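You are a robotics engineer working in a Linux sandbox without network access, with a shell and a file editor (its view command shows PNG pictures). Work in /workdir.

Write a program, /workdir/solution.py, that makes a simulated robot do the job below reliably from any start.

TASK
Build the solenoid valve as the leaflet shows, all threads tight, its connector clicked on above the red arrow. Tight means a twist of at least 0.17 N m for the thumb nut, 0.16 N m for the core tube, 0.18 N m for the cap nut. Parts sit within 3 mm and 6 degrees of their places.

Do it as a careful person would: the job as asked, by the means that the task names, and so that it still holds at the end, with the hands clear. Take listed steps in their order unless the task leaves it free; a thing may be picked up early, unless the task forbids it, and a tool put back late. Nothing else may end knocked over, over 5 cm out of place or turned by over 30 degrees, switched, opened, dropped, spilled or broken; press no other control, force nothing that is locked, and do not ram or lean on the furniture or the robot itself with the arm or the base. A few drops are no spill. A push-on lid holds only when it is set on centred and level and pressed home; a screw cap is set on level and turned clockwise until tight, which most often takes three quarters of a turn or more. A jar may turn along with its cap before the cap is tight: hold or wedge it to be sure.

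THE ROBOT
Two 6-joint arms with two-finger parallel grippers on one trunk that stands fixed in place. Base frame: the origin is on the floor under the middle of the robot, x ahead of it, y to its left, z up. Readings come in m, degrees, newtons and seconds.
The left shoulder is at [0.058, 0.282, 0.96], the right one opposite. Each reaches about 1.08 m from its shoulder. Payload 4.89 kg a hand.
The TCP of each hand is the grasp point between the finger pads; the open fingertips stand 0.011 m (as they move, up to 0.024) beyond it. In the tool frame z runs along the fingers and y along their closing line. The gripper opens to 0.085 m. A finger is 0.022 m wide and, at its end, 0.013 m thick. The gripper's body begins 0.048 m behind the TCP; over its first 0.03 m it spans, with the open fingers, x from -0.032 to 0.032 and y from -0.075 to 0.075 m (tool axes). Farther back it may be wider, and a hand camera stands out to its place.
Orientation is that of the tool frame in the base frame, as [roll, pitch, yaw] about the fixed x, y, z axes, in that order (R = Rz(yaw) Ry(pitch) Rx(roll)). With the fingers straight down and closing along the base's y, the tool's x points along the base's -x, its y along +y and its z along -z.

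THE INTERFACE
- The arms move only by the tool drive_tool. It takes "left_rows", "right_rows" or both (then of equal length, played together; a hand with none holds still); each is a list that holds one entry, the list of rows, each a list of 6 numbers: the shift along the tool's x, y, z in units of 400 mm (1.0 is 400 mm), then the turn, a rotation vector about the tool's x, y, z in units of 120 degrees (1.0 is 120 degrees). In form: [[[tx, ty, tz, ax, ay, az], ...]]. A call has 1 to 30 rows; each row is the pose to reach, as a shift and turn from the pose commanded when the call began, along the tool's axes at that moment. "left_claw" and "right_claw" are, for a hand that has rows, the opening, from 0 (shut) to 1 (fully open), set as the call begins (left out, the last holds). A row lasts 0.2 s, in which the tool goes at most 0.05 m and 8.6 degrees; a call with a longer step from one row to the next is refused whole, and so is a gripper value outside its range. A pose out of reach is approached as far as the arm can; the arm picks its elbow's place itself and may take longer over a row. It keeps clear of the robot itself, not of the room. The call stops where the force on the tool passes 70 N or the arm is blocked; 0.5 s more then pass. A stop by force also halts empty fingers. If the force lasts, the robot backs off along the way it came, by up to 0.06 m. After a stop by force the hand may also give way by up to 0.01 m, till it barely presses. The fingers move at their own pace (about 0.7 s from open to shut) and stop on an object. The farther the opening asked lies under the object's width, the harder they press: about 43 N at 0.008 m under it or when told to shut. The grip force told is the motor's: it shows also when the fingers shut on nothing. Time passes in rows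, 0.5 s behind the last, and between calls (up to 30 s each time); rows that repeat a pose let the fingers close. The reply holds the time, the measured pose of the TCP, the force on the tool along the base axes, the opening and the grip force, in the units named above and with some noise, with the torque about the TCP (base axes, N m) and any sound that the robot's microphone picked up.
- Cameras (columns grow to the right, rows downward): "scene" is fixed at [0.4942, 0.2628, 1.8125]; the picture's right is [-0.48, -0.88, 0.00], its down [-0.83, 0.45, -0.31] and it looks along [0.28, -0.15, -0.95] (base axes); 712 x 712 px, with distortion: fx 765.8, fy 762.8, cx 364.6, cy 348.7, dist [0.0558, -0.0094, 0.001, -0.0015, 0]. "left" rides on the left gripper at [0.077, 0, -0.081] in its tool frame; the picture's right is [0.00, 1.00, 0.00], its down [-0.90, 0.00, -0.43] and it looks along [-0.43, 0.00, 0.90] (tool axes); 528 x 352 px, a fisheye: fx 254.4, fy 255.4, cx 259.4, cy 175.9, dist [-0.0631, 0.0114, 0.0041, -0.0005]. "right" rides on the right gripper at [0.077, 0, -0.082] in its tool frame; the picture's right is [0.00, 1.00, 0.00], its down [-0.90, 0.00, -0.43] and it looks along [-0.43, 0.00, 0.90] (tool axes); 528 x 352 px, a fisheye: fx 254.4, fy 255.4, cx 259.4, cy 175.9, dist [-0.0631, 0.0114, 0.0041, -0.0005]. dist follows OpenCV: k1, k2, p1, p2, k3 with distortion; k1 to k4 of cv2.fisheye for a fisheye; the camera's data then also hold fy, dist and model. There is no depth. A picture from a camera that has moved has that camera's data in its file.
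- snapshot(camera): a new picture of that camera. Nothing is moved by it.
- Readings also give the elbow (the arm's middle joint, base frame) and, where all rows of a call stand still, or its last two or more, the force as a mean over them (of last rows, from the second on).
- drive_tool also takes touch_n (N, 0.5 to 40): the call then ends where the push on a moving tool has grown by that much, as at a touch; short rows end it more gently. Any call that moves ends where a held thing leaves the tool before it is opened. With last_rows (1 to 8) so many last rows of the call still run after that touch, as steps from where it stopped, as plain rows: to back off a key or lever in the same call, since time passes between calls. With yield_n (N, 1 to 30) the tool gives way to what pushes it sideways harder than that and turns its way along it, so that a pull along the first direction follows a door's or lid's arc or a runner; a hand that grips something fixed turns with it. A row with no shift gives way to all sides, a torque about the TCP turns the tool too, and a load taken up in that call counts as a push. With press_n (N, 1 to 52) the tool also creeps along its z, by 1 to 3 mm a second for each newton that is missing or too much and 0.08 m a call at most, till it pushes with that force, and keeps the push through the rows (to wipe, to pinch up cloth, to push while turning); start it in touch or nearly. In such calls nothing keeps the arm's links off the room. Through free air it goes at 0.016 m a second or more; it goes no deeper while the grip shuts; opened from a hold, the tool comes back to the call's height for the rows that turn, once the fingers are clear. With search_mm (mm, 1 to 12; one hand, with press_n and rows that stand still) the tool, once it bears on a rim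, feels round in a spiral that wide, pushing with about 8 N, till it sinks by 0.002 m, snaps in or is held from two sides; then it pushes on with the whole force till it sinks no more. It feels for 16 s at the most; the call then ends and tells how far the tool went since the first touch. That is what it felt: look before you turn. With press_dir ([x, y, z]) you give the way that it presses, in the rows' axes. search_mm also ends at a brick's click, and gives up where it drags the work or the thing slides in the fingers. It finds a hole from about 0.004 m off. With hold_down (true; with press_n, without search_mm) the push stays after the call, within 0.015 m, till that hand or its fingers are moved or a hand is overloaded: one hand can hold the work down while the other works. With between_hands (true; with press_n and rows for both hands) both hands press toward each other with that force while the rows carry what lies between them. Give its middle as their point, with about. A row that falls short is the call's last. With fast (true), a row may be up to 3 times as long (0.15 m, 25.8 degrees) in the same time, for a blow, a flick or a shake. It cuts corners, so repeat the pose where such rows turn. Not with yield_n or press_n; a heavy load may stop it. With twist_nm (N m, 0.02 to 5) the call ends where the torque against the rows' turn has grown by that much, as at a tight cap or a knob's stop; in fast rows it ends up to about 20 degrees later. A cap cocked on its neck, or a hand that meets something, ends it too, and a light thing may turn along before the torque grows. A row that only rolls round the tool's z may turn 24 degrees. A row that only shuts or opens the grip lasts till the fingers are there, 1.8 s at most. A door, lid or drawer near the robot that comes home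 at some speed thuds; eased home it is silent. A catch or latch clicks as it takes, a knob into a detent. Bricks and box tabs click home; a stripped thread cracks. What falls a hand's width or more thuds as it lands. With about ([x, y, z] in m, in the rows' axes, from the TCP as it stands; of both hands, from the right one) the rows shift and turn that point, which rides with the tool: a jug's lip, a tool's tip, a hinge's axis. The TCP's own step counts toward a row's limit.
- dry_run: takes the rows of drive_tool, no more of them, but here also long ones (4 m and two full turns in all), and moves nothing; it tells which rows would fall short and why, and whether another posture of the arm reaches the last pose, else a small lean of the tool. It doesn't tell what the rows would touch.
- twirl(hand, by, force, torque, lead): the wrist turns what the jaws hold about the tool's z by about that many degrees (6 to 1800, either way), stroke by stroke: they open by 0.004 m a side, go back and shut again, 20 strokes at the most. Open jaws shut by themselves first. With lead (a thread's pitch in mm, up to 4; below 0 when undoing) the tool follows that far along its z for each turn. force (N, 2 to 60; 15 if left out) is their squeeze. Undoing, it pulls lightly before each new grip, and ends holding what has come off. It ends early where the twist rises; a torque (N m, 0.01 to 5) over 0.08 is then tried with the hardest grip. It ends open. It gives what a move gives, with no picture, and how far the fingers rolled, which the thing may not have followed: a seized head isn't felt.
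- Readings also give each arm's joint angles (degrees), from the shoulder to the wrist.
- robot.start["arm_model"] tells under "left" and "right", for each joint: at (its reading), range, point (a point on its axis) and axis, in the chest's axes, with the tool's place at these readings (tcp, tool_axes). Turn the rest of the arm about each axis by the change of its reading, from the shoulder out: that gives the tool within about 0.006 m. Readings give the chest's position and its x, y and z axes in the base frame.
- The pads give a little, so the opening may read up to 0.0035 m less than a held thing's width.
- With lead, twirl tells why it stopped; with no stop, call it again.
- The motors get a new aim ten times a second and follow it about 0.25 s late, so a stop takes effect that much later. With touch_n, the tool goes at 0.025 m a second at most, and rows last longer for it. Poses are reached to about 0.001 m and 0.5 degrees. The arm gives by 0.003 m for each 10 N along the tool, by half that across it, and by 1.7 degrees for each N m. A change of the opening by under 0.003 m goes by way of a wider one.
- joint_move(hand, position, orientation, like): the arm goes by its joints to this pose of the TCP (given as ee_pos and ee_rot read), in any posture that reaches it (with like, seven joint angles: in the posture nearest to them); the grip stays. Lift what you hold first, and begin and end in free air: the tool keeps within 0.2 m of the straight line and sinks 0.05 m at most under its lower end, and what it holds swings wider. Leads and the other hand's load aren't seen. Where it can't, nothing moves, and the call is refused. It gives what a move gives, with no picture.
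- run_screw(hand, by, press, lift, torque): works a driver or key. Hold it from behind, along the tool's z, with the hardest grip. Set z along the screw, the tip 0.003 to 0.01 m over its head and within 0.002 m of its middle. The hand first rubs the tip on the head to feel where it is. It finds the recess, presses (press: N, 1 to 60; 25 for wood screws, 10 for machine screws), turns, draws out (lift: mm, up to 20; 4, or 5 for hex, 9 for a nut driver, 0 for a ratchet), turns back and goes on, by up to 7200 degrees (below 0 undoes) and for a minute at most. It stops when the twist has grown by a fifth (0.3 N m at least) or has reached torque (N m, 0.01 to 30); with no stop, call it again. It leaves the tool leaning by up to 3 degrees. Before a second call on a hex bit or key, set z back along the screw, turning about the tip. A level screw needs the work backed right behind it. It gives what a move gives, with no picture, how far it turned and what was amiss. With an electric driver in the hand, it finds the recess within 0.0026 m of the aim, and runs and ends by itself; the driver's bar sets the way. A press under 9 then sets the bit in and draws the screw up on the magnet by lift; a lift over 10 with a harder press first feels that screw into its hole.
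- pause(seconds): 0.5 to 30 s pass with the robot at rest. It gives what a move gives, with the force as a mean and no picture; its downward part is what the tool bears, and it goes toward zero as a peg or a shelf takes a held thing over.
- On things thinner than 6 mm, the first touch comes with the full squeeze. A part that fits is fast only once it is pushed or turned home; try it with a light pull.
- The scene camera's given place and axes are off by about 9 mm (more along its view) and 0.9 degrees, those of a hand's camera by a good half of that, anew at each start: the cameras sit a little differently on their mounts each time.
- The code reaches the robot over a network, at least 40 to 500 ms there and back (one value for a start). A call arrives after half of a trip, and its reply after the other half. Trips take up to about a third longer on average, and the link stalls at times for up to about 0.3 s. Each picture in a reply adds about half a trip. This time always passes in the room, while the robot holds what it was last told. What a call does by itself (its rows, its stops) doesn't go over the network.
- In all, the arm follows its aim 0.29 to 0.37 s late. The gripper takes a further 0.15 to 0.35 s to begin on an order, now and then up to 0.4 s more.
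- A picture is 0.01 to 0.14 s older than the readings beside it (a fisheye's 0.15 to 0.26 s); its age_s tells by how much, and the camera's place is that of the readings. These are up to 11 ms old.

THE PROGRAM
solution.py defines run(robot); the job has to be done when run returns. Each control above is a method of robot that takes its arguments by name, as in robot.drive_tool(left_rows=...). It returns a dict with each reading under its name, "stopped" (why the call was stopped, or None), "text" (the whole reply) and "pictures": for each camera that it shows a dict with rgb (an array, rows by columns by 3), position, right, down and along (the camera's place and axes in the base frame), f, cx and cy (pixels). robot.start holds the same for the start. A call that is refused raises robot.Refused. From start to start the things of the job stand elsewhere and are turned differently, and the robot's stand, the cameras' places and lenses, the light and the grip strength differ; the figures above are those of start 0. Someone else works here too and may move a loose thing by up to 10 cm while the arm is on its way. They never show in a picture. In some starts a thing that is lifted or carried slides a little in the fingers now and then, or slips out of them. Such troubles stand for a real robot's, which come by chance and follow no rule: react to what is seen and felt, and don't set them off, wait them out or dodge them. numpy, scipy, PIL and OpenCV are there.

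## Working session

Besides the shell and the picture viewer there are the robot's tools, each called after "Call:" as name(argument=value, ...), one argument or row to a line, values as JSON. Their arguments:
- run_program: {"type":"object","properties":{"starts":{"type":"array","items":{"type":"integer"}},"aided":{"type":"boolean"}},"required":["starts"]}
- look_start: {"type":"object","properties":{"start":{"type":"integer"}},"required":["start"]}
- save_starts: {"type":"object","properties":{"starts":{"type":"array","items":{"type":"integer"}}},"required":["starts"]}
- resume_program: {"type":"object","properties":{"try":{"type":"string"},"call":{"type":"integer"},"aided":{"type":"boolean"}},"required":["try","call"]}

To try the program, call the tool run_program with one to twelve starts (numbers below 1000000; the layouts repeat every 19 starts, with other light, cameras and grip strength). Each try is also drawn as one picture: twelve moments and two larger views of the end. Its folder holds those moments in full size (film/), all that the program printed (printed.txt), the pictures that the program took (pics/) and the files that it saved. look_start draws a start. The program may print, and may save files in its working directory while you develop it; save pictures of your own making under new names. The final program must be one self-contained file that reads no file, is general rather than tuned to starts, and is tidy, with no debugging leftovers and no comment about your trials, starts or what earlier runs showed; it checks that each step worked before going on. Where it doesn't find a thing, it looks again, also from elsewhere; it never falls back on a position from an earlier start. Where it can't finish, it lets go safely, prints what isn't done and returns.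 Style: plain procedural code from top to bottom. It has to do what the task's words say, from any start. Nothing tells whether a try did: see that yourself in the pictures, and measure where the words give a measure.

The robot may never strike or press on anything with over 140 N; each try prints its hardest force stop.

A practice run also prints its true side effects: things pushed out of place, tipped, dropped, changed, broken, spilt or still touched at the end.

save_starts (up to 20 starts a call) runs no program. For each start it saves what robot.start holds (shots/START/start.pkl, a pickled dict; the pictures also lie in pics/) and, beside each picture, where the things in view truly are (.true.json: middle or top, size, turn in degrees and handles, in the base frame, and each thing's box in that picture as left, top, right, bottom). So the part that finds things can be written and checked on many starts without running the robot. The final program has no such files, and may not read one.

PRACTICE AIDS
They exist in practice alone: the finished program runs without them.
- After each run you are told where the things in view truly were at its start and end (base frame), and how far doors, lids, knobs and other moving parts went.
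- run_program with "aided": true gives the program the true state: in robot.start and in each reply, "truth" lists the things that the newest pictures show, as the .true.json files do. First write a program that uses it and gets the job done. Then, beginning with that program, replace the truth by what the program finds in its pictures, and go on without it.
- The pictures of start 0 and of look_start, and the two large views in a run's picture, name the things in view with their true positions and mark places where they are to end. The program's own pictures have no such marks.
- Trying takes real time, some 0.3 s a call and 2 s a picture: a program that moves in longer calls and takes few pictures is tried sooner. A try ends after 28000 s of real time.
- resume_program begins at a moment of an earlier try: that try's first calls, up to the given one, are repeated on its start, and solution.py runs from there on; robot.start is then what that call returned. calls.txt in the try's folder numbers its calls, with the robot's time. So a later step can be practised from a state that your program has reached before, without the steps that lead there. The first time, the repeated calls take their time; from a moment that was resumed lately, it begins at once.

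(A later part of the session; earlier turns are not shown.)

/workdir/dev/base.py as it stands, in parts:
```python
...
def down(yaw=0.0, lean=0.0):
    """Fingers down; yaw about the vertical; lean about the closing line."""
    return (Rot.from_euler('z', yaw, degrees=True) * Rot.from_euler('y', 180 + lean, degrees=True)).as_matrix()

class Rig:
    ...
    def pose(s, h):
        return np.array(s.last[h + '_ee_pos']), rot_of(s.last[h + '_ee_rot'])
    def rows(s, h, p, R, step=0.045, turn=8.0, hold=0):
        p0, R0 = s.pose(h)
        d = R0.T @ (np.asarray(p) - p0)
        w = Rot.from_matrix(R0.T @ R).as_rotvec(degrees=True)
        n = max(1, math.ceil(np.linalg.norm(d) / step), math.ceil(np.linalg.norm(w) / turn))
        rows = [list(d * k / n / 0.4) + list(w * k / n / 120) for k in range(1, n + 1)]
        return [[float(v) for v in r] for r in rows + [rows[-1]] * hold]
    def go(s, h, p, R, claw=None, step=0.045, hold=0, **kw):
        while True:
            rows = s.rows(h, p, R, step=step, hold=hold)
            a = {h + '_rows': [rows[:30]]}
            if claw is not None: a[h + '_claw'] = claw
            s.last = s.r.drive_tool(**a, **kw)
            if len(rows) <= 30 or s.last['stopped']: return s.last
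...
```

```bash
cd /workdir; cat > dev/ex3.py <<'EOF'
def run(robot):
    g = Rig(robot)
    h = 'left'
    g.go(h, [0.7, 0.2, 0.95], down(0), hold=2)
    log = []
    def do(tag, rows, **kw):
        p0, R0 = g.pose(h)
        g.last = robot.drive_tool(left_rows=[[[r[0] / 400, r[1] / 400, r[2] / 400, r[3] / 120, r[4] / 120, r[5] / 120] for r in rows]], **kw)
        p1, R1 = g.pose(h)
        d = R0.T @ (p1 - p0) * 1000; w = Rot.from_matrix(R0.T @ R1).as_rotvec(degrees=True)
        log.append((tag, rows[-1], d, w, p1, R1))
        print('%-8s' % tag, rows[-1], 'err', np.round(d - rows[-1][:3], 1), np.round(w - rows[-1][3:], 1), np.round(p1 * 1000, 1), g.last['t'])
    for k in range(4): do('zero', [[0] * 6] * 2)
    for k in range(12): do('x.1', [[0.1, 0, 0, 0, 0, 0]] * 2)
    for k in range(12): do('x.3', [[0.3, 0, 0, 0, 0, 0]] * 2)
    for k in range(10): do('z2', [[0, 0, 2, 0, 0, 0]] * 2)
    for k in range(10): do('z10', [[0, 0, 10 * (-1) ** k, 0, 0, 0]] * 2)
    for k in range(10): do('z10t', [[0, 0, 10 * (-1) ** k, 0, 0, 0]] * 2, touch_n=3)
    for k in range(8): do('z10y', [[0, 0, 10 * (-1) ** k, 0, 0, 0]] * 2, yield_n=3)
    for k in range(10): do('z10s', [[0, 0, j * (-1) ** k, 0, 0, 0] for j in range(1, 11)])
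    for k in range(8): do('r.1', [[0, 0, 0, 0.1, 0, 0]] * 2)
    for k in range(8): do('rz5', [[0, 0, 0, 0, 0, 5 * (-1) ** k]] * 2)
    for k in range(3):
        do('press', [[0] * 6] * 3, press_n=2)
        do('back', [[0, 0, -12, 0, 0, 0]] * 3)
    for k in range(8):
        p = [0.7 + 0.001 * k, 0.2, 0.95]
        g.last = robot.joint_move(hand=h, position=p, orientation=[180, 0, 180])
        print('jm', p, g.last['left_ee_pos'], g.last['left_ee_rot'], g.last['t'])
    pickle.dump(log, open('ex3.pkl', 'wb'))
EOF
cat dev/base.py dev/ex3.py > solution.py
```

```text
(no output)
```

Call:
run_program(
  starts=[0],
)

```text
start 0: the program ran to its end; ended at 141 s after 107 calls; force stops 0; side effects: none; picture: runs/006_start0/film.png
truly, at the start (base frame, m): valve body middle [0.775, 0.136, 0.77], turned -17.0 degrees; strainer middle [0.643, 0.008, 0.748], turned -50.0 degrees; diaphragm middle [0.829, 0.361, 0.748], turned -73.0 degrees; large spring middle [0.797, 0.426, 0.748], turned -179.0 degrees; valve bonnet middle [0.671, 0.365, 0.755], turned 61.0 degrees; plunger middle [0.841, -0.124, 0.759], turned -3.0 degrees; small spring middle [0.829, -0.241, 0.747], turned 36.0 degrees; valve coil middle [0.729, -0.04, 0.761], turned 53.0 degrees; coil ring middle [0.755, -0.179, 0.744], turned 22.0 degrees; thumb nut middle [0.761, 0.356, 0.751], turned 53.0 degrees; thumb nut middle [0.647, 0.139, 0.751], turned -143.0 degrees; core tube middle [0.888, -0.299, 0.777], turned 84.0 degrees; cap nut middle [0.828, -0.39, 0.747], turned 43.0 degrees; connector middle [0.673, -0.254, 0.755], turned 178.0 degrees
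truly, at the end (base frame, m): valve body middle [0.775, 0.136, 0.77], turned -17.0 degrees; strainer middle [0.643, 0.008, 0.748], turned -50.0 degrees; diaphragm middle [0.829, 0.361, 0.748], turned -73.0 degrees; large spring middle [0.797, 0.426, 0.748], turned -179.0 degrees; valve bonnet middle [0.671, 0.365, 0.755], turned 61.0 degrees; plunger middle [0.841, -0.124, 0.759], turned -3.0 degrees; small spring middle [0.829, -0.241, 0.747], turned 36.0 degrees; valve coil middle [0.729, -0.04, 0.761], turned 53.0 degrees; coil ring middle [0.755, -0.179, 0.744], turned 22.0 degrees; thumb nut middle [0.761, 0.356, 0.751], turned 53.0 degrees; thumb nut middle [0.647, 0.139, 0.751], turned -143.0 degrees; core tube middle [0.888, -0.299, 0.777], turned 84.0 degrees; cap nut middle [0.828, -0.39, 0.747], turned 43.0 degrees; connector middle [0.673, -0.254, 0.755], turned 178.0 degrees
200.6 931.2] 108.4
r.1      [0, 0, 0, 0.1, 0, 0] err [-0.5 -0.4  0.1] [-0.1  0.   0. ] [694.8 200.2 931.1] 109.6
r.1      [0, 0, 0, 0.1, 0, 0] err [-0.   0.1 -0.2] [-0.1  0.   0. ] [694.8 200.3 931.3] 110.7
r.1      [0, 0, 0, 0.1, 0, 0] err [0.8 0.  0.2] [ 0.4  0.2 -0. ] [694.  200.3 931.1] 111.8
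r.1      [0, 0, 0, 0.1, 0, 0] err [ 0.  -0.1  0. ] [-0.1  0.   0. ] [694.  200.2 931.1] 113.0
r.1      [0, 0, 0, 0.1, 0, 0] err [0. 0. 0.] [-0.1  0.   0. ] [694.  200.2 931.1] 114.2
r.1      [0, 0, 0, 0.1, 0, 0] err [ 0.   0.1 -0.1] [ 0.1 -0.4  0. ] [694.  200.3 931.2] 115.3
r.1      [0, 0, 0, 0.1, 0, 0] err [ 0.1 -0.1  0. ] [-0.1  0.   0. ] [693.9 200.2 931.2] 116.4
rz5      [0, 0, 0, 0, 0, 5] err [-0.9 -0.4 -0.1] [ 0.   0.1 -0.2] [694.8 199.8 931.3] 117.6
rz5      [0, 0, 0, 0, 0, -5] err [0. 0. 0.] [-0.  -0.1  0.4] [694.8 199.8 931.3] 118.7
rz5      [0, 0, 0, 0, 0, 5] err [ 0.5  0.2 -0. ] [ 0.   0.1 -0.1] [694.3 200.  931.3] 119.9
rz5      [0, 0, 0, 0, 0, -5] err [-0.  -0.1  0. ] [-0.  -0.1 -0.1] [694.3 199.9 931.3] 121.0
rz5      [0, 0, 0, 0, 0, 5] err [-0.1  0.1 -0. ] [0.  0.1 0.1] [694.4 200.  931.3] 122.2
rz5      [0, 0, 0, 0, 0, -5] err [ 0.5  1.1 -0.1] [-0.  -0.1 -0.1] [694.  201.1 931.4] 123.3
rz5      [0, 0, 0, 0, 0, 5] err [ 0.1 -0.5  0.6] [0.  0.1 0.1] [693.9 200.6 930.8] 124.5
rz5      [0, 0, 0, 0, 0, -5] err [-0.  -0.  -0.1] [-0.  -0.1 -0.1] [693.9 200.6 930.9] 125.6
press    [0, 0, 0, 0, 0, 0] err [0.3 0.1 2.8] [0. 0. 0.] [693.6 200.7 928.1] 127.0
back     [0, 0, -12, 0, 0, 0] err [-0.9  0.8 -0.3] [0. 0. 0.] [694.5 201.7 940.4] 128.3
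press    [0, 0, 0, 0, 0, 0] err [ 0.  -0.1  2. ] [0. 0. 0.] [694.5 201.6 938.4] 129.6
back     [0, 0, -12, 0, 0, 0] err [-0.2 -0.3  0.5] [0. 0. 0.] [694.7 201.4 949.9] 131.0
press    [0, 0, 0, 0, 0, 0] err [-0.1  0.   2.3] [0. 0. 0.] [694.8 201.4 947.6] 132.3
back     [0, 0, -12, 0, 0, 0] err [ 0.7  0.3 -0.1] [0. 0. 0.] [694.1 201.8 959.7] 133.7
jm [0.7, 0.2, 0.95] [0.6998, 0.1997, 0.9502] [-180.0, 0.0, 180.0] 134.7
jm [0.701, 0.2, 0.95] [0.7012, 0.2003, 0.9499] [-180.0, 0.0, 180.0] 135.6
jm [0.702, 0.2, 0.95] [0.7017, 0.1998, 0.9501] [-180.0, 0.0, 180.0] 136.6
jm [0.703, 0.2, 0.95] [0.7033, 0.2001, 0.9501] [-180.0, 0.0, 180.0] 137.5
jm [0.704, 0.2, 0.95] [0.7041, 0.1996, 0.9499] [-180.0, 0.0, 180.0] 138.4
jm [0.705, 0.2, 0.95] [0.7047, 0.2005, 0.95] [-180.0, 0.0, 180.0] 139.4
jm [0.706, 0.2, 0.95] [0.7056, 0.1997, 0.9501] [-180.0, 0.0, 180.0] 140.3
jm [0.707, 0.2, 0.95] [0.707, 0.2002, 0.95] [-180.0, 0.0, 180.0] 141.3
```

```bash
cd /workdir; cat runs/006_start0/printed.txt | sed 's/, 0, 0, 0\]/]/; s/  */ /g' | head -88
```

```text
zero [0, 0, 0] err [-0. 0.1 -0.2] [0. 0. 0.] [698.7 199.5 949.7] 3.1
zero [0, 0, 0] err [0. 0. 0.] [0. 0. 0.] [698.7 199.5 949.7] 4.3
zero [0, 0, 0] err [0. 0. 0.] [0. 0. 0.] [698.7 199.5 949.7] 5.4
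zero [0, 0, 0] err [0. 0. 0.] [0. 0. 0.] [698.7 199.5 949.7] 6.6
x.1 [0.1, 0, 0] err [-0.1 0. 0. ] [0. 0. 0.] [698.7 199.5 949.7] 7.7
x.1 [0.1, 0, 0] err [-0.1 0. 0. ] [0. 0. 0.] [698.7 199.5 949.7] 8.9
x.1 [0.1, 0, 0] err [-0.1 0. 0. ] [0. 0. 0.] [698.7 199.5 949.7] 10.0
x.1 [0.1, 0, 0] err [-0.1 0. 0. ] [0. 0. 0.] [698.7 199.5 949.7] 11.2
x.1 [0.1, 0, 0] err [-0.1 0. 0. ] [0. 0. 0.] [698.7 199.5 949.7] 12.3
x.1 [0.1, 0, 0] err [-0.6 1.2 0. ] [0. 0. 0.] [699.2 200.7 949.7] 13.5
x.1 [0.1, 0, 0] err [-0.1 0. 0. ] [0. 0. 0.] [699.2 200.7 949.7] 14.6
x.1 [0.1, 0, 0] err [-0.1 0. 0. ] [0. 0. 0.] [699.2 200.7 949.7] 15.8
x.1 [0.1, 0, 0] err [-0.1 0. 0. ] [0. 0. 0.] [699.2 200.7 949.7] 16.9
x.1 [0.1, 0, 0] err [ 0.5 -1.2 0.1] [0. 0. 0.] [698.6 199.5 949.6] 18.1
x.1 [0.1, 0, 0] err [ 0.4 1.5 -0.2] [0. 0. 0.] [698.1 201. 949.8] 19.2
x.1 [0.1, 0, 0] err [-0.1 -0.1 -0. ] [0. 0. 0.] [698.1 200.9 949.8] 20.4
x.3 [0.3, 0, 0] err [-0.5 -0.9 -0. ] [0. 0. 0.] [698.3 200. 949.8] 21.5
x.3 [0.3, 0, 0] err [-0.3 0. 0. ] [0. 0. 0.] [698.3 200. 949.8] 22.7
x.3 [0.3, 0, 0] err [-0.3 0. 0. ] [0. 0. 0.] [698.3 200. 949.8] 23.8
x.3 [0.3, 0, 0] err [-0.3 0.1 0. ] [0. 0. 0.] [698.3 200.1 949.8] 25.0
x.3 [0.3, 0, 0] err [ 0.4 -0.4 0.1] [0. 0. 0.] [697.6 199.7 949.7] 26.1
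x.3 [0.3, 0, 0] err [-0.3 -0. 0.1] [0. 0. 0.] [697.6 199.7 949.6] 27.3
x.3 [0.3, 0, 0] err [-0.3 0.1 0. ] [0. 0. 0.] [697.6 199.8 949.6] 28.4
x.3 [0.3, 0, 0] err [ 0.6 0.6 -0.1] [0. 0. 0.] [696.7 200.4 949.7] 29.6
x.3 [0.3, 0, 0] err [-0.3 0. 0. ] [0. 0. 0.] [696.7 200.4 949.7] 30.7
x.3 [0.3, 0, 0] err [-0.3 0. 0. ] [0. 0. 0.] [696.7 200.4 949.7] 31.9
x.3 [0.3, 0, 0] err [ 1.2 -0.4 0.2] [0. 0. 0.] [695.2 200. 949.5] 33.0
x.3 [0.3, 0, 0] err [-0.3 0. 0. ] [0. 0. 0.] [695.2 200. 949.5] 34.2
z2 [0, 0, 2] err [-0.1 -0.1 -0.1] [0. 0. 0.] [695.3 199.9 947.6] 35.3
z2 [0, 0, 2] err [ 0.1 -0. 0.1] [0. 0. 0.] [695.2 199.9 945.5] 36.5
z2 [0, 0, 2] err [-0.1 -0.1 0.2] [0. 0. 0.] [695.3 199.8 943.3] 37.6
z2 [0, 0, 2] err [ 0.1 -0.2 -0.3] [0. 0. 0.] [695.2 199.6 941.6] 38.8
z2 [0, 0, 2] err [0.1 0.1 0.1] [0. 0. 0.] [695.1 199.7 939.5] 39.9
z2 [0, 0, 2] err [ 0. -0.1 -0.1] [0. 0. 0.] [695.1 199.6 937.6] 41.0
z2 [0, 0, 2] err [ 0. -0. 0.1] [0. 0. 0.] [695.1 199.6 935.5] 42.2
z2 [0, 0, 2] err [ 0. -0. -0.1] [0. 0. 0.] [695.1 199.6 933.6] 43.3
z2 [0, 0, 2] err [-0. 0.1 -0.2] [0. 0. 0.] [695.1 199.7 931.8] 44.5
z2 [0, 0, 2] err [-0.1 -0.3 0.1] [0. 0. 0.] [695.2 199.4 929.7] 45.6
z10 [0, 0, 10] err [ 0.4 0.4 -0.2] [0. 0. 0.] [694.8 199.8 919.9] 46.8
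z10 [0, 0, -10] err [ 0.1 0.1 -0.2] [0. 0. 0.] [694.7 199.9 930.1] 47.9
z10 [0, 0, 10] err [-0.6 0.8 -0.8] [0. 0. 0.] [695.3 200.7 920.9] 49.1
z10 [0, 0, -10] err [ 0. -0.8 -0.1] [0. 0. 0.] [695.3 199.9 931. ] 50.2
z10 [0, 0, 10] err [ 0.1 -0.2 0.9] [0. 0. 0.] [695.2 199.7 920.1] 51.4
z10 [0, 0, -10] err [ 0. 0. -0.2] [0. 0. 0.] [695.2 199.7 930.3] 52.5
z10 [0, 0, 10] err [-0.2 -0.1 -0.7] [0. 0. 0.] [695.4 199.6 921. ] 53.7
z10 [0, 0, -10] err [0.2 0.2 0.6] [0. 0. 0.] [695.2 199.8 930.4] 54.8
z10 [0, 0, 10] err [ 0.9 -0.6 0.2] [0. 0. 0.] [694.3 199.2 920.2] 56.0
z10 [0, 0, -10] err [-0. 0.3 -0.3] [0. 0. 0.] [694.3 199.5 930.5] 57.1
z10t [0, 0, 10] err [0.1 0.1 0.4] [0. 0. 0.] [694.2 199.6 920.1] 58.5
z10t [0, 0, -10] err [ 0.6 -0.8 0.1] [0. 0. 0.] [693.6 198.8 930. ] 59.8
z10t [0, 0, 10] err [-0.6 0.6 1.1] [0. 0. 0.] [694.2 199.4 918.9] 61.2
z10t [0, 0, -10] err [-0.8 -0.4 -0.3] [0. 0. 0.] [695. 199. 929.2] 62.5
z10t [0, 0, 10] err [-0.7 0.9 -0.6] [0. 0. 0.] [695.7 199.9 919.8] 63.9
z10t [0, 0, -10] err [ 0.2 0. -0.1] [0. 0. 0.] [695.5 199.9 929.9] 65.2
z10t [0, 0, 10] err [ 0.7 0.2 -0.6] [0. 0. 0.] [694.8 200.1 920.5] 66.6
z10t [0, 0, -10] err [ 0.3 0.5 -0.6] [0. 0. 0.] [694.5 200.6 931.1] 67.9
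z10t [0, 0, 10] err [-0.3 -0.6 0. ] [0. 0. 0.] [694.8 200. 921.1] 69.3
z10t [0, 0, -10] err [ 0.3 0.3 -0.4] [0. 0. 0.] [694.5 200.3 931.5] 70.6
z10y [0, 0, 10] err [-0.1 -0.1 0.1] [0. 0. 0.] [694.6 200.2 921.4] 71.8
z10y [0, 0, -10] err [ 0. -0.1 -0. ] [0. 0. 0.] [694.6 200.1 931.4] 72.9
z10y [0, 0, 10] err [ 0. -0.2 0. ] [0. 0. 0.] [694.6 199.9 921.4] 74.0
z10y [0, 0, -10] err [-0.5 0.9 0.2] [0. 0. 0.] [695.1 200.8 931.2] 75.2
z10y [0, 0, 10] err [ 0. -0. 0.1] [0. 0. 0.] [695.1 200.8 921.1] 76.3
z10y [0, 0, -10] err [ 0.1 -0.3 -0.5] [0. 0. 0.] [695. 200.5 931.6] 77.5
z10y [0, 0, 10] err [-0.1 0.1 0.5] [0. 0. 0.] [695.1 200.6 921.1] 78.6
z10y [0, 0, -10] err [ 0.3 0.3 -0.3] [0. 0. 0.] [694.8 200.9 931.4] 79.8
z10s [0, 0, 10] err [ 0.2 -0.8 -0.2] [0. 0. 0.] [694.6 200.1 921.6] 82.5
z10s [0, 0, -10] err [0.1 0.5 0.9] [0. 0. 0.] [694.5 200.6 930.7] 85.3
z10s [0, 0, 10] err [-0.2 -0.4 -0.9] [0. 0. 0.] [694.7 200.2 921.6] 88.0
z10s [0, 0, -10] err [0.2 0.7 0.5] [0. 0. 0.] [694.5 200.9 931.1] 90.8
z10s [0, 0, 10] err [ 0. -0.1 0.7] [0. 0. 0.] [694.5 200.8 920.4] 93.5
z10s [0, 0, -10] err [-0.1 -0.1 -1.2] [0. 0. 0.] [694.6 200.7 931.6] 96.3
z10s [0, 0, 10] err [-0.3 -0. 0.2] [0. 0. 0.] [694.9 200.7 921.4] 99.0
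z10s [0, 0, -10] err [ 0.2 -0.1 0.1] [0. 0. 0.] [694.7 200.6 931.3] 101.8
z10s [0, 0, 10] err [ 0. -0.3 -0.9] [0. 0. 0.] [694.7 200.3 922.2] 104.5
z10s [0, 0, -10] err [0.4 0.3 1. ] [0. 0. 0.] [694.3 200.6 931.2] 107.3
r.1 [0, 0, 0, 0.1, 0, 0] err [0. 0. 0.] [-0.1 0. 0. ] [694.3 200.6 931.2] 108.4
r.1 [0, 0, 0, 0.1, 0, 0] err [-0.5 -0.4 0.1] [-0.1 0. 0. ] [694.8 200.2 931.1] 109.6
r.1 [0, 0, 0, 0.1, 0, 0] err [-0. 0.1 -0.2] [-0.1 0. 0. ] [694.8 200.3 931.3] 110.7
r.1 [0, 0, 0, 0.1, 0, 0] err [0.8 0. 0.2] [ 0.4 0.2 -0. ] [694. 200.3 931.1] 111.8
r.1 [0, 0, 0, 0.1, 0, 0] err [ 0. -0.1 0. ] [-0.1 0. 0. ] [694. 200.2 931.1] 113.0
r.1 [0, 0, 0, 0.1, 0, 0] err [0. 0. 0.] [-0.1 0. 0. ] [694. 200.2 931.1] 114.2
r.1 [0, 0, 0, 0.1, 0, 0] err [ 0. 0.1 -0.1] [ 0.1 -0.4 0. ] [694. 200.3 931.2] 115.3
r.1 [0, 0, 0, 0.1, 0, 0] err [ 0.1 -0.1 0. ] [-0.1 0. 0. ] [693.9 200.2 931.2] 116.4
rz5 [0, 0, 0, 0, 0, 5] err [-0.9 -0.4 -0.1] [ 0. 0.1 -0.2] [694.8 199.8 931.3] 117.6
rz5 [0, 0, 0, 0, 0, -5] err [0. 0. 0.] [-0. -0.1 0.4] [694.8 199.8 931.3] 118.7
rz5 [0, 0, 0, 0, 0, 5] err [ 0.5 0.2 -0. ] [ 0. 0.1 -0.1] [694.3 200. 931.3] 119.9
rz5 [0, 0, 0, 0, 0, -5] err [-0. -0.1 0. ] [-0. -0.1 -0.1] [694.3 199.9 931.3] 121.0
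```

```bash
cd /workdir; cat > dev/ex3.py <<'EOF'
def run(robot):
    g = Rig(robot)
    h = 'left'
    rng = np.random.default_rng(0)
    g.go(h, [0.7, 0.2, 0.95], down(25), hold=2)
    g.last = robot.pause(seconds=0.5)
    log = []
    def do(tag, rows, **kw):
        p0, R0 = g.pose(h)
        g.last = robot.drive_tool(left_rows=[[[float(v) for v in (r[0] / 400, r[1] / 400, r[2] / 400, r[3] / 120, r[4] / 120, r[5] / 120)] for r in rows]], **kw)
        p1, R1 = g.pose(h)
        log.append((tag, rows[-1], p0, R0, p1, R1, g.last['left_joint angles']))
    for s in (0.5, 1, 1.5, 2, 2.3, 3, 5):
        for k in range(16): do('z%g' % s, [[0, 0, s * (1 if k < 8 else -1), 0, 0, 0]] * 2)
    for s in (1, 2):
        for k in range(16): do('x%g' % s, [[s * (1 if k < 8 else -1), 0, 0, 0, 0, 0]] * 2)
    for k in range(16): do('rnd', [[*rng.uniform(-.5, .5, 2), 2 * (1 if k < 8 else -1), 0, 0, 0]] * 2)
    for k in range(16): do('multi', [[0, 0, 2 * j * (-1) ** k, 0, 0, 0] for j in (1, 2, 3, 4, 5, 5)])
    for k in range(30): do('fine', [[0, 0, 0.1, 0, 0, 0]] * 1)
    for k in range(16):
        p = [0.7 + 0.0002 * (k // 2), 0.2, 0.95]
        g.last = robot.joint_move(hand=h, position=p, orientation=[180, 0, 180])
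        log.append(('jm', p, g.last['left_ee_pos']))
    pickle.dump(log, open('ex3.pkl', 'wb'))
EOF
cat dev/base.py dev/ex3.py > solution.py
```

```text
(no output)
```

Call:
run_program(
  starts=[0],
  aided=true,
)

```text
start 0: the program ran to its end; ended at 262 s after 224 calls; force stops 0; side effects: none; picture: runs/007_start0/film.png
truly, at the start (base frame, m): valve body middle [0.775, 0.136, 0.77], turned -17.0 degrees; strainer middle [0.643, 0.008, 0.748], turned -50.0 degrees; diaphragm middle [0.829, 0.361, 0.748], turned -73.0 degrees; large spring middle [0.797, 0.426, 0.748], turned -179.0 degrees; valve bonnet middle [0.671, 0.365, 0.755], turned 61.0 degrees; plunger middle [0.841, -0.124, 0.759], turned -3.0 degrees; small spring middle [0.829, -0.241, 0.747], turned 36.0 degrees; valve coil middle [0.729, -0.04, 0.761], turned 53.0 degrees; coil ring middle [0.755, -0.179, 0.744], turned 22.0 degrees; thumb nut middle [0.761, 0.356, 0.751], turned 53.0 degrees; thumb nut middle [0.647, 0.139, 0.751], turned -143.0 degrees; core tube middle [0.888, -0.299, 0.777], turned 84.0 degrees; cap nut middle [0.828, -0.39, 0.747], turned 43.0 degrees; connector middle [0.673, -0.254, 0.755], turned 178.0 degrees
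truly, at the end (base frame, m): valve body middle [0.775, 0.136, 0.77], turned -17.0 degrees; strainer middle [0.643, 0.008, 0.748], turned -50.0 degrees; diaphragm middle [0.829, 0.361, 0.748], turned -73.0 degrees; large spring middle [0.797, 0.426, 0.748], turned -179.0 degrees; valve bonnet middle [0.671, 0.365, 0.755], turned 61.0 degrees; plunger middle [0.841, -0.124, 0.759], turned -3.0 degrees; small spring middle [0.829, -0.241, 0.747], turned 36.0 degrees; valve coil middle [0.729, -0.04, 0.761], turned 53.0 degrees; coil ring middle [0.755, -0.179, 0.744], turned 22.0 degrees; thumb nut middle [0.761, 0.356, 0.751], turned 53.0 degrees; thumb nut middle [0.647, 0.139, 0.751], turned -143.0 degrees; core tube middle [0.888, -0.299, 0.777], turned 84.0 degrees; cap nut middle [0.828, -0.39, 0.747], turned 43.0 degrees; connector middle [0.673, -0.254, 0.755], turned 178.0 degrees
```

```bash
cd /workdir; python3 - <<'EOF'
import pickle,numpy as np
import matplotlib; matplotlib.use('Agg'); import matplotlib.pyplot as plt
L=pickle.load(open('runs/007_start0/ex3.pkl','rb'))
A=[l for l in L if l[0]!='jm']
nom=A[0][2].copy(); E=[];tags=[]
for l in A:
    nom=nom+A[0][3]@np.array(l[1][:3])/1000
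    E.append((l[4]-nom)*1000);tags.append(l[0])
E=np.array(E)
fig,ax=plt.subplots(3,1,figsize=(16,7))
for k in range(3):
    ax[k].plot(E[:,k],'.-')
    for i in range(len(tags)):
        if i==0 or tags[i]!=tags[i-1]: ax[k].axvline(i-.5,c='k',lw=.5); ax[k].text(i,E[:,k].max(),tags[i])
plt.tight_layout();plt.savefig('tmp/a.png',dpi=90)
for l in L:
    if l[0]=='jm': print(np.round((np.array(l[2])-l[1])*1000,1),end=' ')
EOF
```

```text
Traceback (most recent call last):
  File "<stdin>", line 2, in <module>
ModuleNotFoundError: No module named 'matplotlib'
```

```bash
cd /workdir; pip list 2>/dev/null | head -30; python3 - <<'EOF'
import pickle,numpy as np
L=pickle.load(open('runs/007_start0/ex3.pkl','rb'))
A=[l for l in L if l[0]!='jm']
nom=A[0][2].copy(); E=[];tags=[];P=[]
for l in A:
    nom=nom+A[0][3]@np.array(l[1][:3])/1000
    E.append((l[4]-nom)*1000);tags.append(l[0]);P.append(l[4]*1000)
E=np.array(E);tags=np.array(tags);P=np.array(P)
for t in dict.fromkeys(tags):
    print(t)
    for k in range(3): print('  ',' '.join('%3d'%round(v*10) for v in E[tags==t,k]))
for l in L:
    if l[0]=='jm': print(np.round((np.array(l[2])-l[1])*10000).astype(int),end=' ')
EOF
```

```text
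z0.5
     8  10  10  12  12  11  11  11  11  11  16  16  12  12  17  17
    -5   5   5   6   6   2   2   4   4   3  13  13   5   5  12  12
     7  -2   4   0   6  -1   5   0  -5  -1   4  -2   6   0   7   1
z1
    10  16  25  23  24  23  23  22  13  20  19  21  21  19  20  19
     2  11   4   5   7   7   6   5  10   8   8   7   7   6   8   6
    -1   1   0   4   4   3   1   3   4   1   1   2   4   3   3   2
z1.5
    19  20  20  17  19  18  17  18  19  17  17  18  17  17  10  11
     6   6   5   5   6   5   5   4   3   4   5   6   2   3   7   5
    -2  -3   1   0   2  -1   5   5  10   4   7   1   9   3   6  11
z2
    11   4  11  11  16  15  12  11  12  13  13  16  15  13  13  13
     4  -6   3   2   1   1  13  14  12  14  14   2   1   5   3   3
     4   4  -2  -3   1  -1  12   9  11  10   7   5   5   7   7   4
z2.3
    15  13  16  14  14  26  20  12  14  14  14  14  12  12  12  16
     3   3   3   2   0   7   0   3   3   2   1   1  -1   0   0  -1
     7   8  13   4   7   3  -5   2  -1   6   3   3  -1   3   0  -1
z3
    12   8   9  10  13  21  12  12  15  16  13  15  16  17  14  16
     0   8   5   8  14   9   8   9   8   7   7   8   6   7   6   6
     0  -2  -6   0   2   1   5   1   6   9   6   2   8  10  12   1
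z5
    14  14  15  18  14  13  14  13  11  13   4   3  13  14  12  13
     6   7   6  13   5   4   5   5   5   5   9   9   2   4   3   1
    -3   5   7   5   4  -3   1   2  -6  -5  -1   1  -2   0   6  -2
x1
    12  17  13  22  26  22  16  15   5  16  11  15  11  15  15  20
    12   6   9  13   7   5   8   7   4   4   7   7  12  14  10  10
    -2  -4  -4  -4  -3  -2   8   7   7   8   9   6   7   6   7   8
x2
    19  21  16  20  22   9  14  14  22  20  17  22  13  21  20  13
     6   3   6  11   4   6   8   6   5   8   8   4  13  13   9   4
     7   8   6   6   7   7   9  -4  -2  -1   5   4   5  -4  -5  -7
rnd
    13  16  14  12  15  15  20  17  20  18  14  14  16   6   7   5
     6   5   7   5  -1   8   1   0   2   3   4   3   6   9   0   2
    -3   0  -3  -1  -3  -5   0   1   1   6   3   5   8   4   3   3
multi
    18  17   9  16  24  17  18  17  19  17  20  18  12  14  26  10
     6  10  14  -3  -7   6   6   5   3   4   0   6   3  10   4   9
     5   1   9   5   1   7   2  -2   0  -1   5   3  -1   4  11   3
fine
    19  19  19  19  21  21  21  21  21  21  21  20  20  20  20  20  20  20  20  20  11  11  19  18  18  18  16  17  17  17
     4   5   5   5   5   5   5   5   5   4   4   2   2   2   2   2   2   2   2   2   9   9   2   2   2   2  -4  -2  -2  -2
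     7   7   8   9   0   1   2   3   4   5   6  -3   0   1   2   3   4   5   6   7  11  12   4   4   5   6   6   6   7   8
[0 2 3] [0 2 3] [-2  2  3] [-2  2  3] [-4  2  3] [-4  2  3] [ 2 -4  3] [ 1 -3  2] [-1 -3  2] [-1 -3  2] [-3 -3  2] [-3 -3  2] [-5 -3  2] [-5 -3  2] [-7 -3  2] [-7 -3  2] 
```

```bash
cd /workdir; cat > dev/vis.py <<'EOF'
import numpy as np, cv2
from scipy.spatial.transform import Rotation as Rot
from scipy.optimize import least_squares

def frame(p=(0, 0, 0), w=(0, 0, 0)):
    T = np.eye(4); T[:3, :3] = cv2.Rodrigues(np.asarray(w, float))[0]; T[:3, 3] = p
    return T
def apply(T, P): return P @ T[:3, :3].T + T[:3, 3]
def inv(T):
    I = np.eye(4); I[:3, :3] = T[:3, :3].T; I[:3, 3] = -T[:3, :3].T @ T[:3, 3]
    return I
def view_of(pic):
    T = np.eye(4)
    U, _, V = np.linalg.svd(np.array([pic['right'], pic['down'], pic['along']]).T)
    T[:3, :3] = U @ V; T[:3, 3] = np.asarray(pic['position']) * 1000
    img = pic['rgb'].astype(np.float32)
    return dict(T=T, img=img, f=np.array([pic['f'], pic['fy']]), c=np.array([pic['cx'], pic['cy']]), k=pic['dist'], pic=pic)
def pixels(v, Q):
    k = v['k']
    r = np.hypot(Q[..., 0], Q[..., 1]) + 1e-9
    t = np.arctan2(r, Q[..., 2]); t2 = t * t
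    s = t * (1 + t2 * (k[0] + t2 * (k[1] + t2 * (k[2] + t2 * k[3])))) / r
    return Q[..., :2] * s[..., None] * v['f'] + v['c']
def sample(img, uv, how=cv2.INTER_LINEAR):
    uv = uv.astype(np.float32)
    return cv2.remap(img, uv[..., 0], uv[..., 1], how, borderMode=cv2.BORDER_REPLICATE)

# prism: (x, y, hx, hy, rc, z0, z1, sign)
def cyl(r, z0, z1, x=0, y=0): return (x, y, r, r, r, z0, z1, 1)
def bore(r, z0, z1, x=0, y=0): return (x, y, r, r, r, z0, z1, -1)
def box(hx, hy, rc, z0, z1, x=0, y=0): return (x, y, hx, hy, rc, z0, z1, 1)
def outline(pr, counts=None, step=1.5):
    x, y, hx, hy, rc = pr[:5]
    if counts is None: counts = (max(1, int(np.pi / 2 * rc / step + 2 * (hx == rc))), int(2 * (hx - rc) / step), int(2 * (hy - rc) / step))
    P, N = [], []
    for q, (sx, sy) in enumerate(((1, 1), (-1, 1), (-1, -1), (1, -1))):
        a = (q + (np.arange(counts[0]) + .5) / counts[0]) * np.pi / 2
        n = np.c_[np.cos(a), np.sin(a)]; c = np.array([sx * (hx - rc), sy * (hy - rc)])
        P.append(c + rc * n); N.append(n)
        m = counts[1 + q % 2]
        e = np.array([np.cos((q + 1) * np.pi / 2), np.sin((q + 1) * np.pi / 2)])
        d = np.array([-2 * c[0], 0]) if q % 2 == 0 else np.array([0, -2 * c[1]])
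        P.append(c + rc * e + ((np.arange(m) + .5) / max(m, 1))[:, None] * d); N.append(np.tile(e, (m, 1)))
    return np.vstack(P) + (x, y), np.vstack(N), counts
def inside(shape, P, m=0.15):
    res = np.zeros(P.shape[:-1], bool)
    for x, y, hx, hy, rc, z0, z1, s in shape:
        d = np.hypot(np.maximum(abs(P[..., 0] - x) - hx + rc, 0), np.maximum(abs(P[..., 1] - y) - hy + rc, 0)) - rc
        i = (d < -s * m) & (P[..., 2] > z0 + s * m) & (P[..., 2] < z1 - s * m)
        res = res | i if s > 0 else res & ~i
    return res
def all_edges(shape, eye, meta=None):
    P, D, M, I = [], [], [], []
    for j, pr in enumerate(shape):
        p, n, counts = outline(pr, meta[j][0] if meta else None)
        t = np.c_[-n[:, 1], n[:, 0], 0 * n[:, 0]]
        for e, z in enumerate(pr[5:7]):
            P.append(np.c_[p, np.full(len(p), z)]); D.append(t); I += [j * 3 + e] * len(p)
        nz = meta[j][1] if meta else max(1, int((pr[6] - pr[5]) / 1.5))
        if pr[7] > 0:
            pf, nf, _ = outline(pr, (24, 0, 0))
            r = pf - eye[:2]; c = np.array(pr[:2]) - eye[:2]
            ang = np.arctan2(c[0] * r[:, 1] - c[1] * r[:, 0], r @ c)
            for i in (ang.argmin(), ang.argmax()):
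                P.append(np.c_[np.tile(pf[i], (nz, 1)), pr[5] + (np.arange(nz) + .5) / nz * (pr[6] - pr[5])]); D.append(np.tile([0, 0, 1.], (nz, 1))); I += [j * 3 + 2] * nz
        M.append((counts, nz))
    return np.vstack(P), np.vstack(D), M, np.array(I)
def visible(shape, P, D, eye):
    ray = eye - P; ray /= np.linalg.norm(ray, axis=1)[:, None]
    s = np.r_[0, np.geomspace(0.6, 90, 36)]
    ok = ~inside(shape, P[:, None] + s[:, None] * ray[:, None]).any(1)
    ok &= inside(shape, P, -0.2)
    return ok & (np.linalg.norm(np.cross(ray, D), axis=1) > 0.25)
def measure(v, uv, n, sigma):
    s = np.arange(-2.5 * sigma - 1, 2.5 * sigma + 1.01, 0.25)
    prof = sample(v['img'], uv[:, None] + s[:, None] * n[:, None], cv2.INTER_CUBIC)
    g = np.linalg.norm(prof[:, 4:] - prof[:, :-4], axis=2); s = s[2:-2]
    g = g / (np.sqrt(prof.mean(2).clip(0)[:, 2:-2] + 10))
    w = g ** 3 * np.exp(-0.5 * (s / sigma) ** 2) + 1e-9
    off = (w * s).sum(1) / w.sum(1); peak = (w * g).sum(1) / w.sum(1)
    h, wd = v['img'].shape[:2]
    good = (uv[:, 0] > 4) & (uv[:, 0] < wd - 5) & (uv[:, 1] > 4) & (uv[:, 1] < h - 5)
    return off, good * peak ** 2 / (peak ** 2 + 1.5 ** 2)
def fit(scene, x, sigmas=(4, 4, 3, 2, 2, 1.5, 1, 1, 1), prior=None):
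    """scene(x) -> list of (view, shape, object-to-camera)"""
    x = np.array(x, float); x0 = x.copy()
    for sg in sigmas:
        obs = []
        for v, shape, T in scene(x):
            eye = inv(T)[:3, 3]
            P, D, M, I = all_edges(shape, eye); ok = visible(shape, P, D, eye)
            uv = pixels(v, apply(T, P[ok])); t = pixels(v, apply(T, P[ok] + 0.1 * D[ok])) - uv
            n = np.c_[-t[:, 1], t[:, 0]] / np.linalg.norm(t, axis=1)[:, None]
            off, w = measure(v, uv, n, sg)
            obs.append((eye, M, ok, uv + off[:, None] * n, n, np.sqrt(w), I[ok]))
        def res(x):
            r = [((pixels(v, apply(T, all_edges(shape, o[0], o[1])[0][o[2]])) - o[3]) * o[4]).sum(1) * o[5] for (v, shape, T), o in zip(scene(x), obs)]
            return np.concatenate(r + [(x - x0) * (0.02 if prior is None else prior)])
        for it in range(2):
            r = res(x); J = np.array([(res(x + 1e-3 * e) - r) / 1e-3 for e in np.eye(len(x))]).T
            w = 1 / (1 + (r / (0.5 * sg)) ** 2)
            x = x - np.linalg.solve(J.T @ (J * w[:, None]), J.T @ (w * r))
    r = res(x)
    return x, np.sqrt(np.mean(r ** 2)), np.sqrt(np.diag(np.linalg.inv(J.T @ J))) * 0.4
def draw(v, shape, T, centre=(0, 0, 0), half=30, n=400, col=(0, 0, 255)):
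    c = apply(T, np.array([centre], float))[0]; d = c / np.linalg.norm(c)
    r = np.cross([0, 1, 0], d); r /= np.linalg.norm(r); dn = np.cross(d, r); r, dn = -r, -dn
    g = np.linspace(-half, half, n)
    im = sample(v['img'], pixels(v, c + g[None, :, None] * r + g[:, None, None] * dn), cv2.INTER_CUBIC).clip(0, 255)
    im = (255 * (im / 255) ** 0.7).astype(np.uint8)[..., ::-1].copy()
    if shape:
        eye = inv(T)[:3, 3]; P, D, M, I = all_edges(shape, eye); Q = apply(T, P[visible(shape, P, D, eye)])
        Q = Q * (np.linalg.norm(c) / (Q @ d))[:, None] - c
        for a, b in zip(Q @ r, Q @ dn): cv2.circle(im, (int(((a + half) / 2 / half * (n - 1)) * 16), int(((b + half) / 2 / half * (n - 1)) * 16)), 14, col, -1, cv2.LINE_AA, 4)
    return im
EOF
cat > dev/cal1.py <<'EOF'
import sys,pickle; sys.path.insert(0,'dev')
from vis import *
np.set_printoptions(precision=2,suppress=True,linewidth=200)
o=pickle.load(open('runs/005_start0/ex2.pkl','rb'))
V=[view_of(o['cal%d'%k]) for k in range(14)]
def body(s): return [box(85,48,0.5,0,s[0]),box(s[1],s[2],4,s[0],s[3]),bore(s[4],s[5],s[3]+.01),bore(s[6],15,s[5]+.01),cyl(3,s[3],s[8],s[7]),cyl(3,s[3],s[8],-s[7])]
s0=np.array([6,60,28,42,20,35,10,46,60.])
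def mk(s=None):
    def scene(x):
        B=frame(x[:3],(0,0,np.radians(x[3]))); C=frame(x[4:7],np.radians(x[7:10]))
        return [(v,body(s0 if len(x)==10 else x[10:]),inv(v['T']@C)@B) for v in V]
    return scene
x=[775,136,740,-17,0,0,0,0,0,0]
x,e,sd=fit(mk(),x,(6,6,4,4,3)); print(x,e)
x,e,sd=fit(mk(),np.r_[x,s0],(4,3,3,2,2,1.5,1,1,1)); print(x,e,sd)
ims=[draw(v,sh,T,(0,0,35),75,500) for v,sh,T in mk()(x)]
cv2.imwrite('tmp/a.png',np.vstack([np.hstack([ims[i] for i in r]) for r in ((0,1,2),(9,11,5))]))
EOF
time python3 dev/cal1.py
```

```text
[774.87 135.5  739.32 -17.39   0.67  -0.4    0.96   0.44  -0.09   0.32] 1.4702736159420302
[775.11 135.39 745.94 -17.22   0.71  -3.22   0.71  -0.43  -0.11   0.12   1.47  60.53  28.08  33.4   20.25  32.19   9.44  48.66  52.45] 0.5367670228376507 [0.01 0.   0.06 0.01 0.02 0.03 0.03 0.01 0.01 0.01 0.06 0.01 0.01 0.06 0.01 0.06 0.01 0.01 0.06]
real	0m44.022s
user	0m45.179s
sys	0m0.861s
```

View /workdir/tmp/a.png

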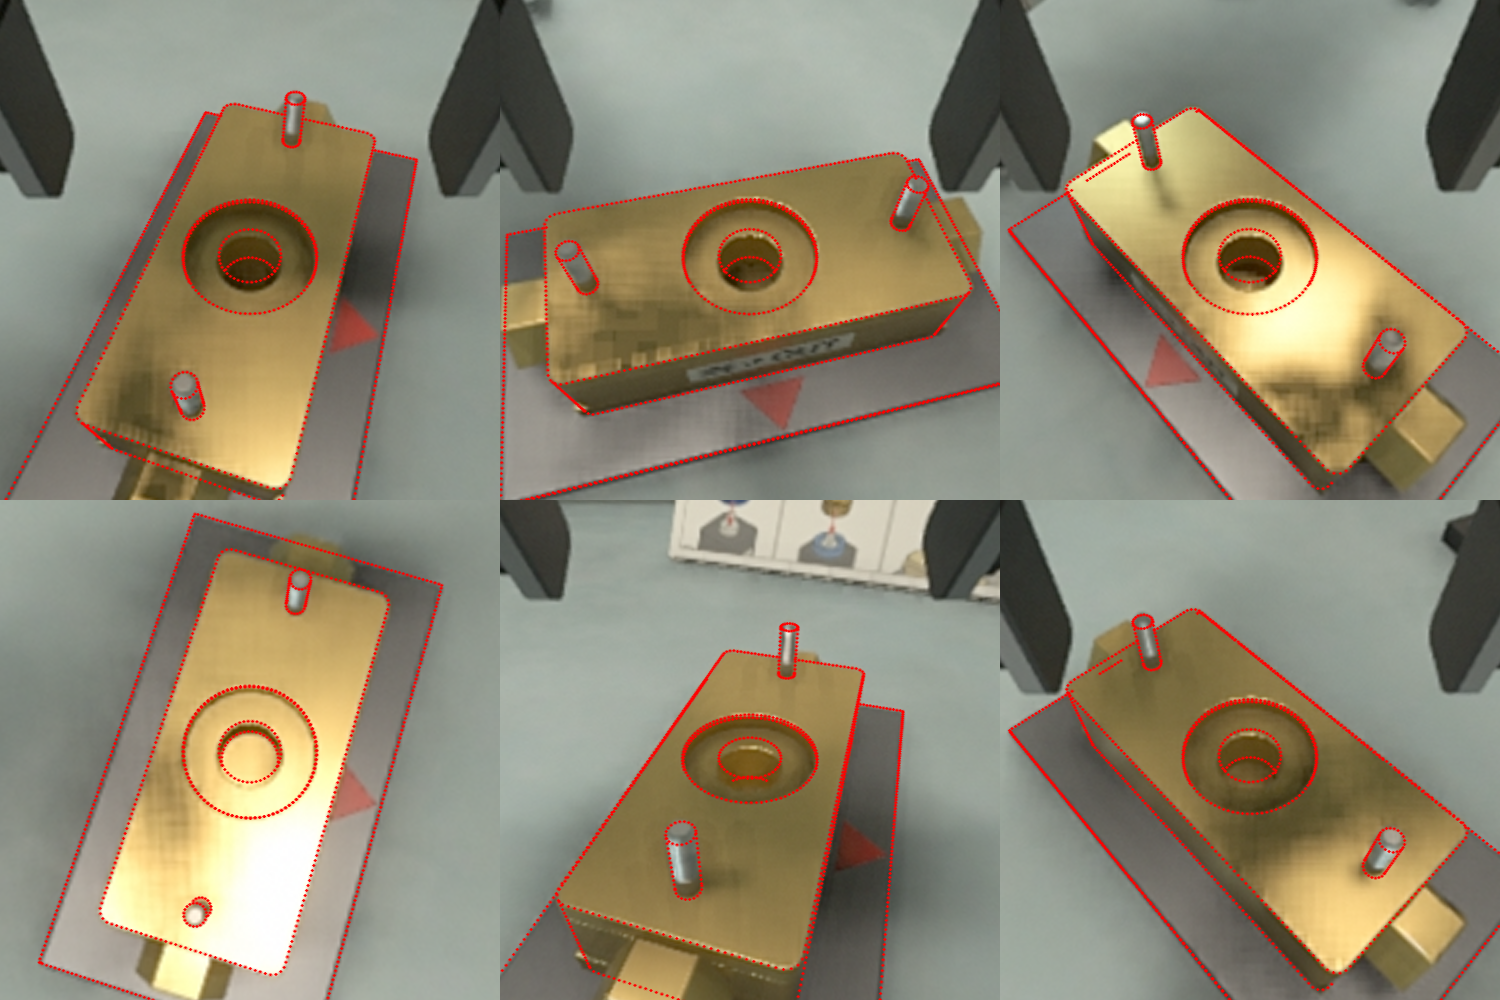

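```bash
cd /workdir; cat > dev/mot.py <<'EOF'
import math, time, pickle
import numpy as np
import cv2
from types import SimpleNamespace
from scipy.spatial.transform import Rotation as Rot

S = SimpleNamespace()

def frame(p=(0, 0, 0), w=(0, 0, 0)):
    T = np.eye(4); T[:3, :3] = cv2.Rodrigues(np.asarray(w, float))[0]; T[:3, 3] = p
    return T
def tool_frame(p, yaw, lean=0):
    return frame(p, (0, 0, math.radians(yaw))) @ frame(w=(0, math.radians(180 + lean), 0))
def tool(h):
    T = np.eye(4)
    T[:3, :3] = Rot.from_euler('xyz', S.last[h + '_ee_rot'], degrees=True).as_matrix()
    T[:3, 3] = np.array(S.last[h + '_ee_pos']) * 1000
    return T
def wrap(a): return (a + 180) % 360 - 180
def stance(h):
    T = tool(h); j = S.last[h + '_joint angles']
    rough = (j[6] - j[0]) * (1 if h == 'left' else -1)
    yaw = rough + wrap(math.degrees(math.atan2(-T[0, 1], T[1, 1])) - rough)
    return np.r_[T[:3, 3], yaw, math.degrees(math.atan2(T[2, 0], -T[2, 2]))]
def drive(h, rows, claw=None, **kw):
    a = {h + '_rows': [[[float(v) for v in r] for r in rows]]}
    if claw is not None: a[h + '_claw'] = float(min(1, max(0, claw / 85)))
    S.last = S.robot.drive_tool(**a, **kw)
    return S.last['stopped']
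def move(h, p, yaw, lean=0, claw=None, step=40, hold=0, **kw):
    goal = np.r_[p, yaw, lean]
    while True:
        a = stance(h); T0 = np.linalg.inv(tool(h)); d = goal - a
        n = max(1, math.ceil(np.linalg.norm(d[:3]) / step), math.ceil(np.linalg.norm(d[3:]) / 7.5))
        rows = []
        for k in range(1, min(n, 22) + 1):
            q = a + d * k / n; T = T0 @ tool_frame(q[:3], q[3], q[4])
            rows.append(np.r_[T[:3, 3] / 400, Rot.from_matrix(T[:3, :3]).as_rotvec(degrees=True) / 120])
        stop = drive(h, rows + rows[-1:] * hold, claw, **kw)
        if stop or n <= 22: return stop
def shift(h, d, step=40, hold=0, claw=None, **kw):
    d = tool(h)[:3, :3].T @ np.asarray(d, float); n = max(1, math.ceil(np.linalg.norm(d) / step))
    rows = [np.r_[d * k / n / 400, 0, 0, 0] for k in range(1, n + 1)]
    return drive(h, rows + rows[-1:] * hold, claw, **kw)
def snap(h):
    r = S.robot.snapshot(camera=h); pic = r['pictures'][h]
    pic['cam'] = h; pic['truth'] = r.get('truth')
    if h != 'scene': pic['tool'] = tool(h); pic['gap'] = S.last[h + '_finger_gap'] * 1000
    return pic
def show(h, tag):
    r = S.last
    print(tag, r['t'], r['stopped'], np.round(stance(h), 1), 'F', r.get(h + '_mean force') or r[h + '_contact_force'], 'T', r[h + '_wrist_torque'], 'gap', r[h + '_finger_gap'], r[h + '_finger_force'])
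EOF
cat > dev/ex4.py <<'EOF'
def run(robot):
    S.robot = robot; S.last = robot.start
    tr = robot.start['truth']
    out = {}
    move('left', [500, 450, 1050], 0)
    for h in ('right', 'left'):
        for i, t in enumerate(tr + [dict(name='cream', centre=[0.654, -0.17, 0.745], foot_top_z=[0.74, 0.755])]):
            c = np.array(t['centre']) * 1000; top = t['foot_top_z'][1] * 1000
            if i == 10 or (i and (c[1] > 100) != (h == 'left')): continue
            z = max(top + 22, 775); L = []
            move(h, [c[0], c[1], 870], 0)
            if i == 0 and h == 'right': c[:2] -= [10, 15]
            for y in ((-90, 0, 90, 160) if i != 11 else (-60, 0, 130)):
                zz = z + (25 if i in (0, 4) else 0)
                move(h, [c[0], c[1], zz], y, hold=2); L.append(snap(h))
            move(h, [c[0], c[1], 850], 140)
            if i:
                move(h, [c[0] + 72 * math.cos(math.radians(140)), c[1] + 72 * math.sin(math.radians(140)), max(z, 805)], 140, hold=2); L.append(snap(h))
            move(h, [c[0], c[1], 870], 0)
            move(h, [c[0] - 15, c[1], 870], 0, -45)
            move(h, [c[0] - 15, c[1], max(top + 20, 800)], 0, -45, hold=2); L.append(snap(h))
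            move(h, [c[0] - 15, c[1], 870], 0, -45)
            out[t['name'], h] = L
        p = [600, 250 if h == 'left' else -60]
        p = [760, 260] if h == 'left' else [720, -330]
        move(h, p + [870], 0)
        for claw in (0, 20, 40):
            move(h, p + [770], 0, claw=claw, hold=5)
            shift(h, [0, 0, -30], step=1, touch_n=3); show(h, 'touch %d' % claw)
            S.last = robot.pause(seconds=0.5); show(h, 'rest')
            shift(h, [0, 0, 20])
        move(h, p + [870], 0, claw=85)
        move(h, [500, -400 if h == 'right' else 400, 1000], 0)
    pickle.dump(out, open('ex4.pkl', 'wb'))
EOF
cat dev/mot.py dev/ex4.py > solution.py
```

```text
(no output)
```

Call:
run_program(
  starts=[0],
  aided=true,
)

```text
start 0: the program crashed; ended at 293 s after 170 calls; force stops 0; side effects: none; picture: runs/008_start0/film.png
truly, at the start (base frame, m): valve body middle [0.775, 0.136, 0.77], turned -17.0 degrees; strainer middle [0.643, 0.008, 0.748], turned -50.0 degrees; diaphragm middle [0.829, 0.361, 0.748], turned -73.0 degrees; large spring middle [0.797, 0.426, 0.748], turned -179.0 degrees; valve bonnet middle [0.671, 0.365, 0.755], turned 61.0 degrees; plunger middle [0.841, -0.124, 0.759], turned -3.0 degrees; small spring middle [0.829, -0.241, 0.747], turned 36.0 degrees; valve coil middle [0.729, -0.04, 0.761], turned 53.0 degrees; coil ring middle [0.755, -0.179, 0.744], turned 22.0 degrees; thumb nut middle [0.761, 0.356, 0.751], turned 53.0 degrees; thumb nut middle [0.647, 0.139, 0.751], turned -143.0 degrees; core tube middle [0.888, -0.299, 0.777], turned 84.0 degrees; cap nut middle [0.828, -0.39, 0.747], turned 43.0 degrees; connector middle [0.673, -0.254, 0.755], turned 178.0 degrees
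truly, at the end (base frame, m): valve body middle [0.775, 0.136, 0.77], turned -17.0 degrees; strainer middle [0.643, 0.008, 0.748], turned -50.0 degrees; diaphragm middle [0.829, 0.361, 0.748], turned -73.0 degrees; large spring middle [0.797, 0.426, 0.748], turned -179.0 degrees; valve bonnet middle [0.671, 0.365, 0.755], turned 61.0 degrees; plunger middle [0.841, -0.124, 0.759], turned -3.0 degrees; small spring middle [0.819, -0.327, 0.747], turned 65.0 degrees; valve coil middle [0.729, -0.04, 0.761], turned 53.0 degrees; coil ring middle [0.755, -0.179, 0.744], turned 22.0 degrees; thumb nut middle [0.761, 0.356, 0.751], turned 53.0 degrees; thumb nut middle [0.647, 0.139, 0.751], turned -143.0 degrees; core tube middle [0.888, -0.299, 0.777], turned 84.0 degrees; cap nut middle [0.828, -0.39, 0.747], turned 43.0 degrees; connector middle [0.673, -0.254, 0.755], turned 178.0 degrees; wire reel middle [1.15, -0.42, 0.78], turned -70.0 degrees
Traceback (most recent call last):
  File "solution.py", line 81, in run
    shift(h, [0, 0, -30], step=1, touch_n=3); show(h, 'touch %d' % claw)
    ~~~~~^^^^^^^^^^^^^^^^^^^^^^^^^^^^^^^^^^^
  File "solution.py", line 44, in shift
    return drive(h, rows + rows[-1:] * hold, claw, **kw)
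  File "solution.py", line 28, in drive
    S.last = S.robot.drive_tool(**a, **kw)
             ~~~~~~~~~~~~~~~~~~^^^^^^^^^^^
Refused: the rows must be a list of 1 to 30 entries
```

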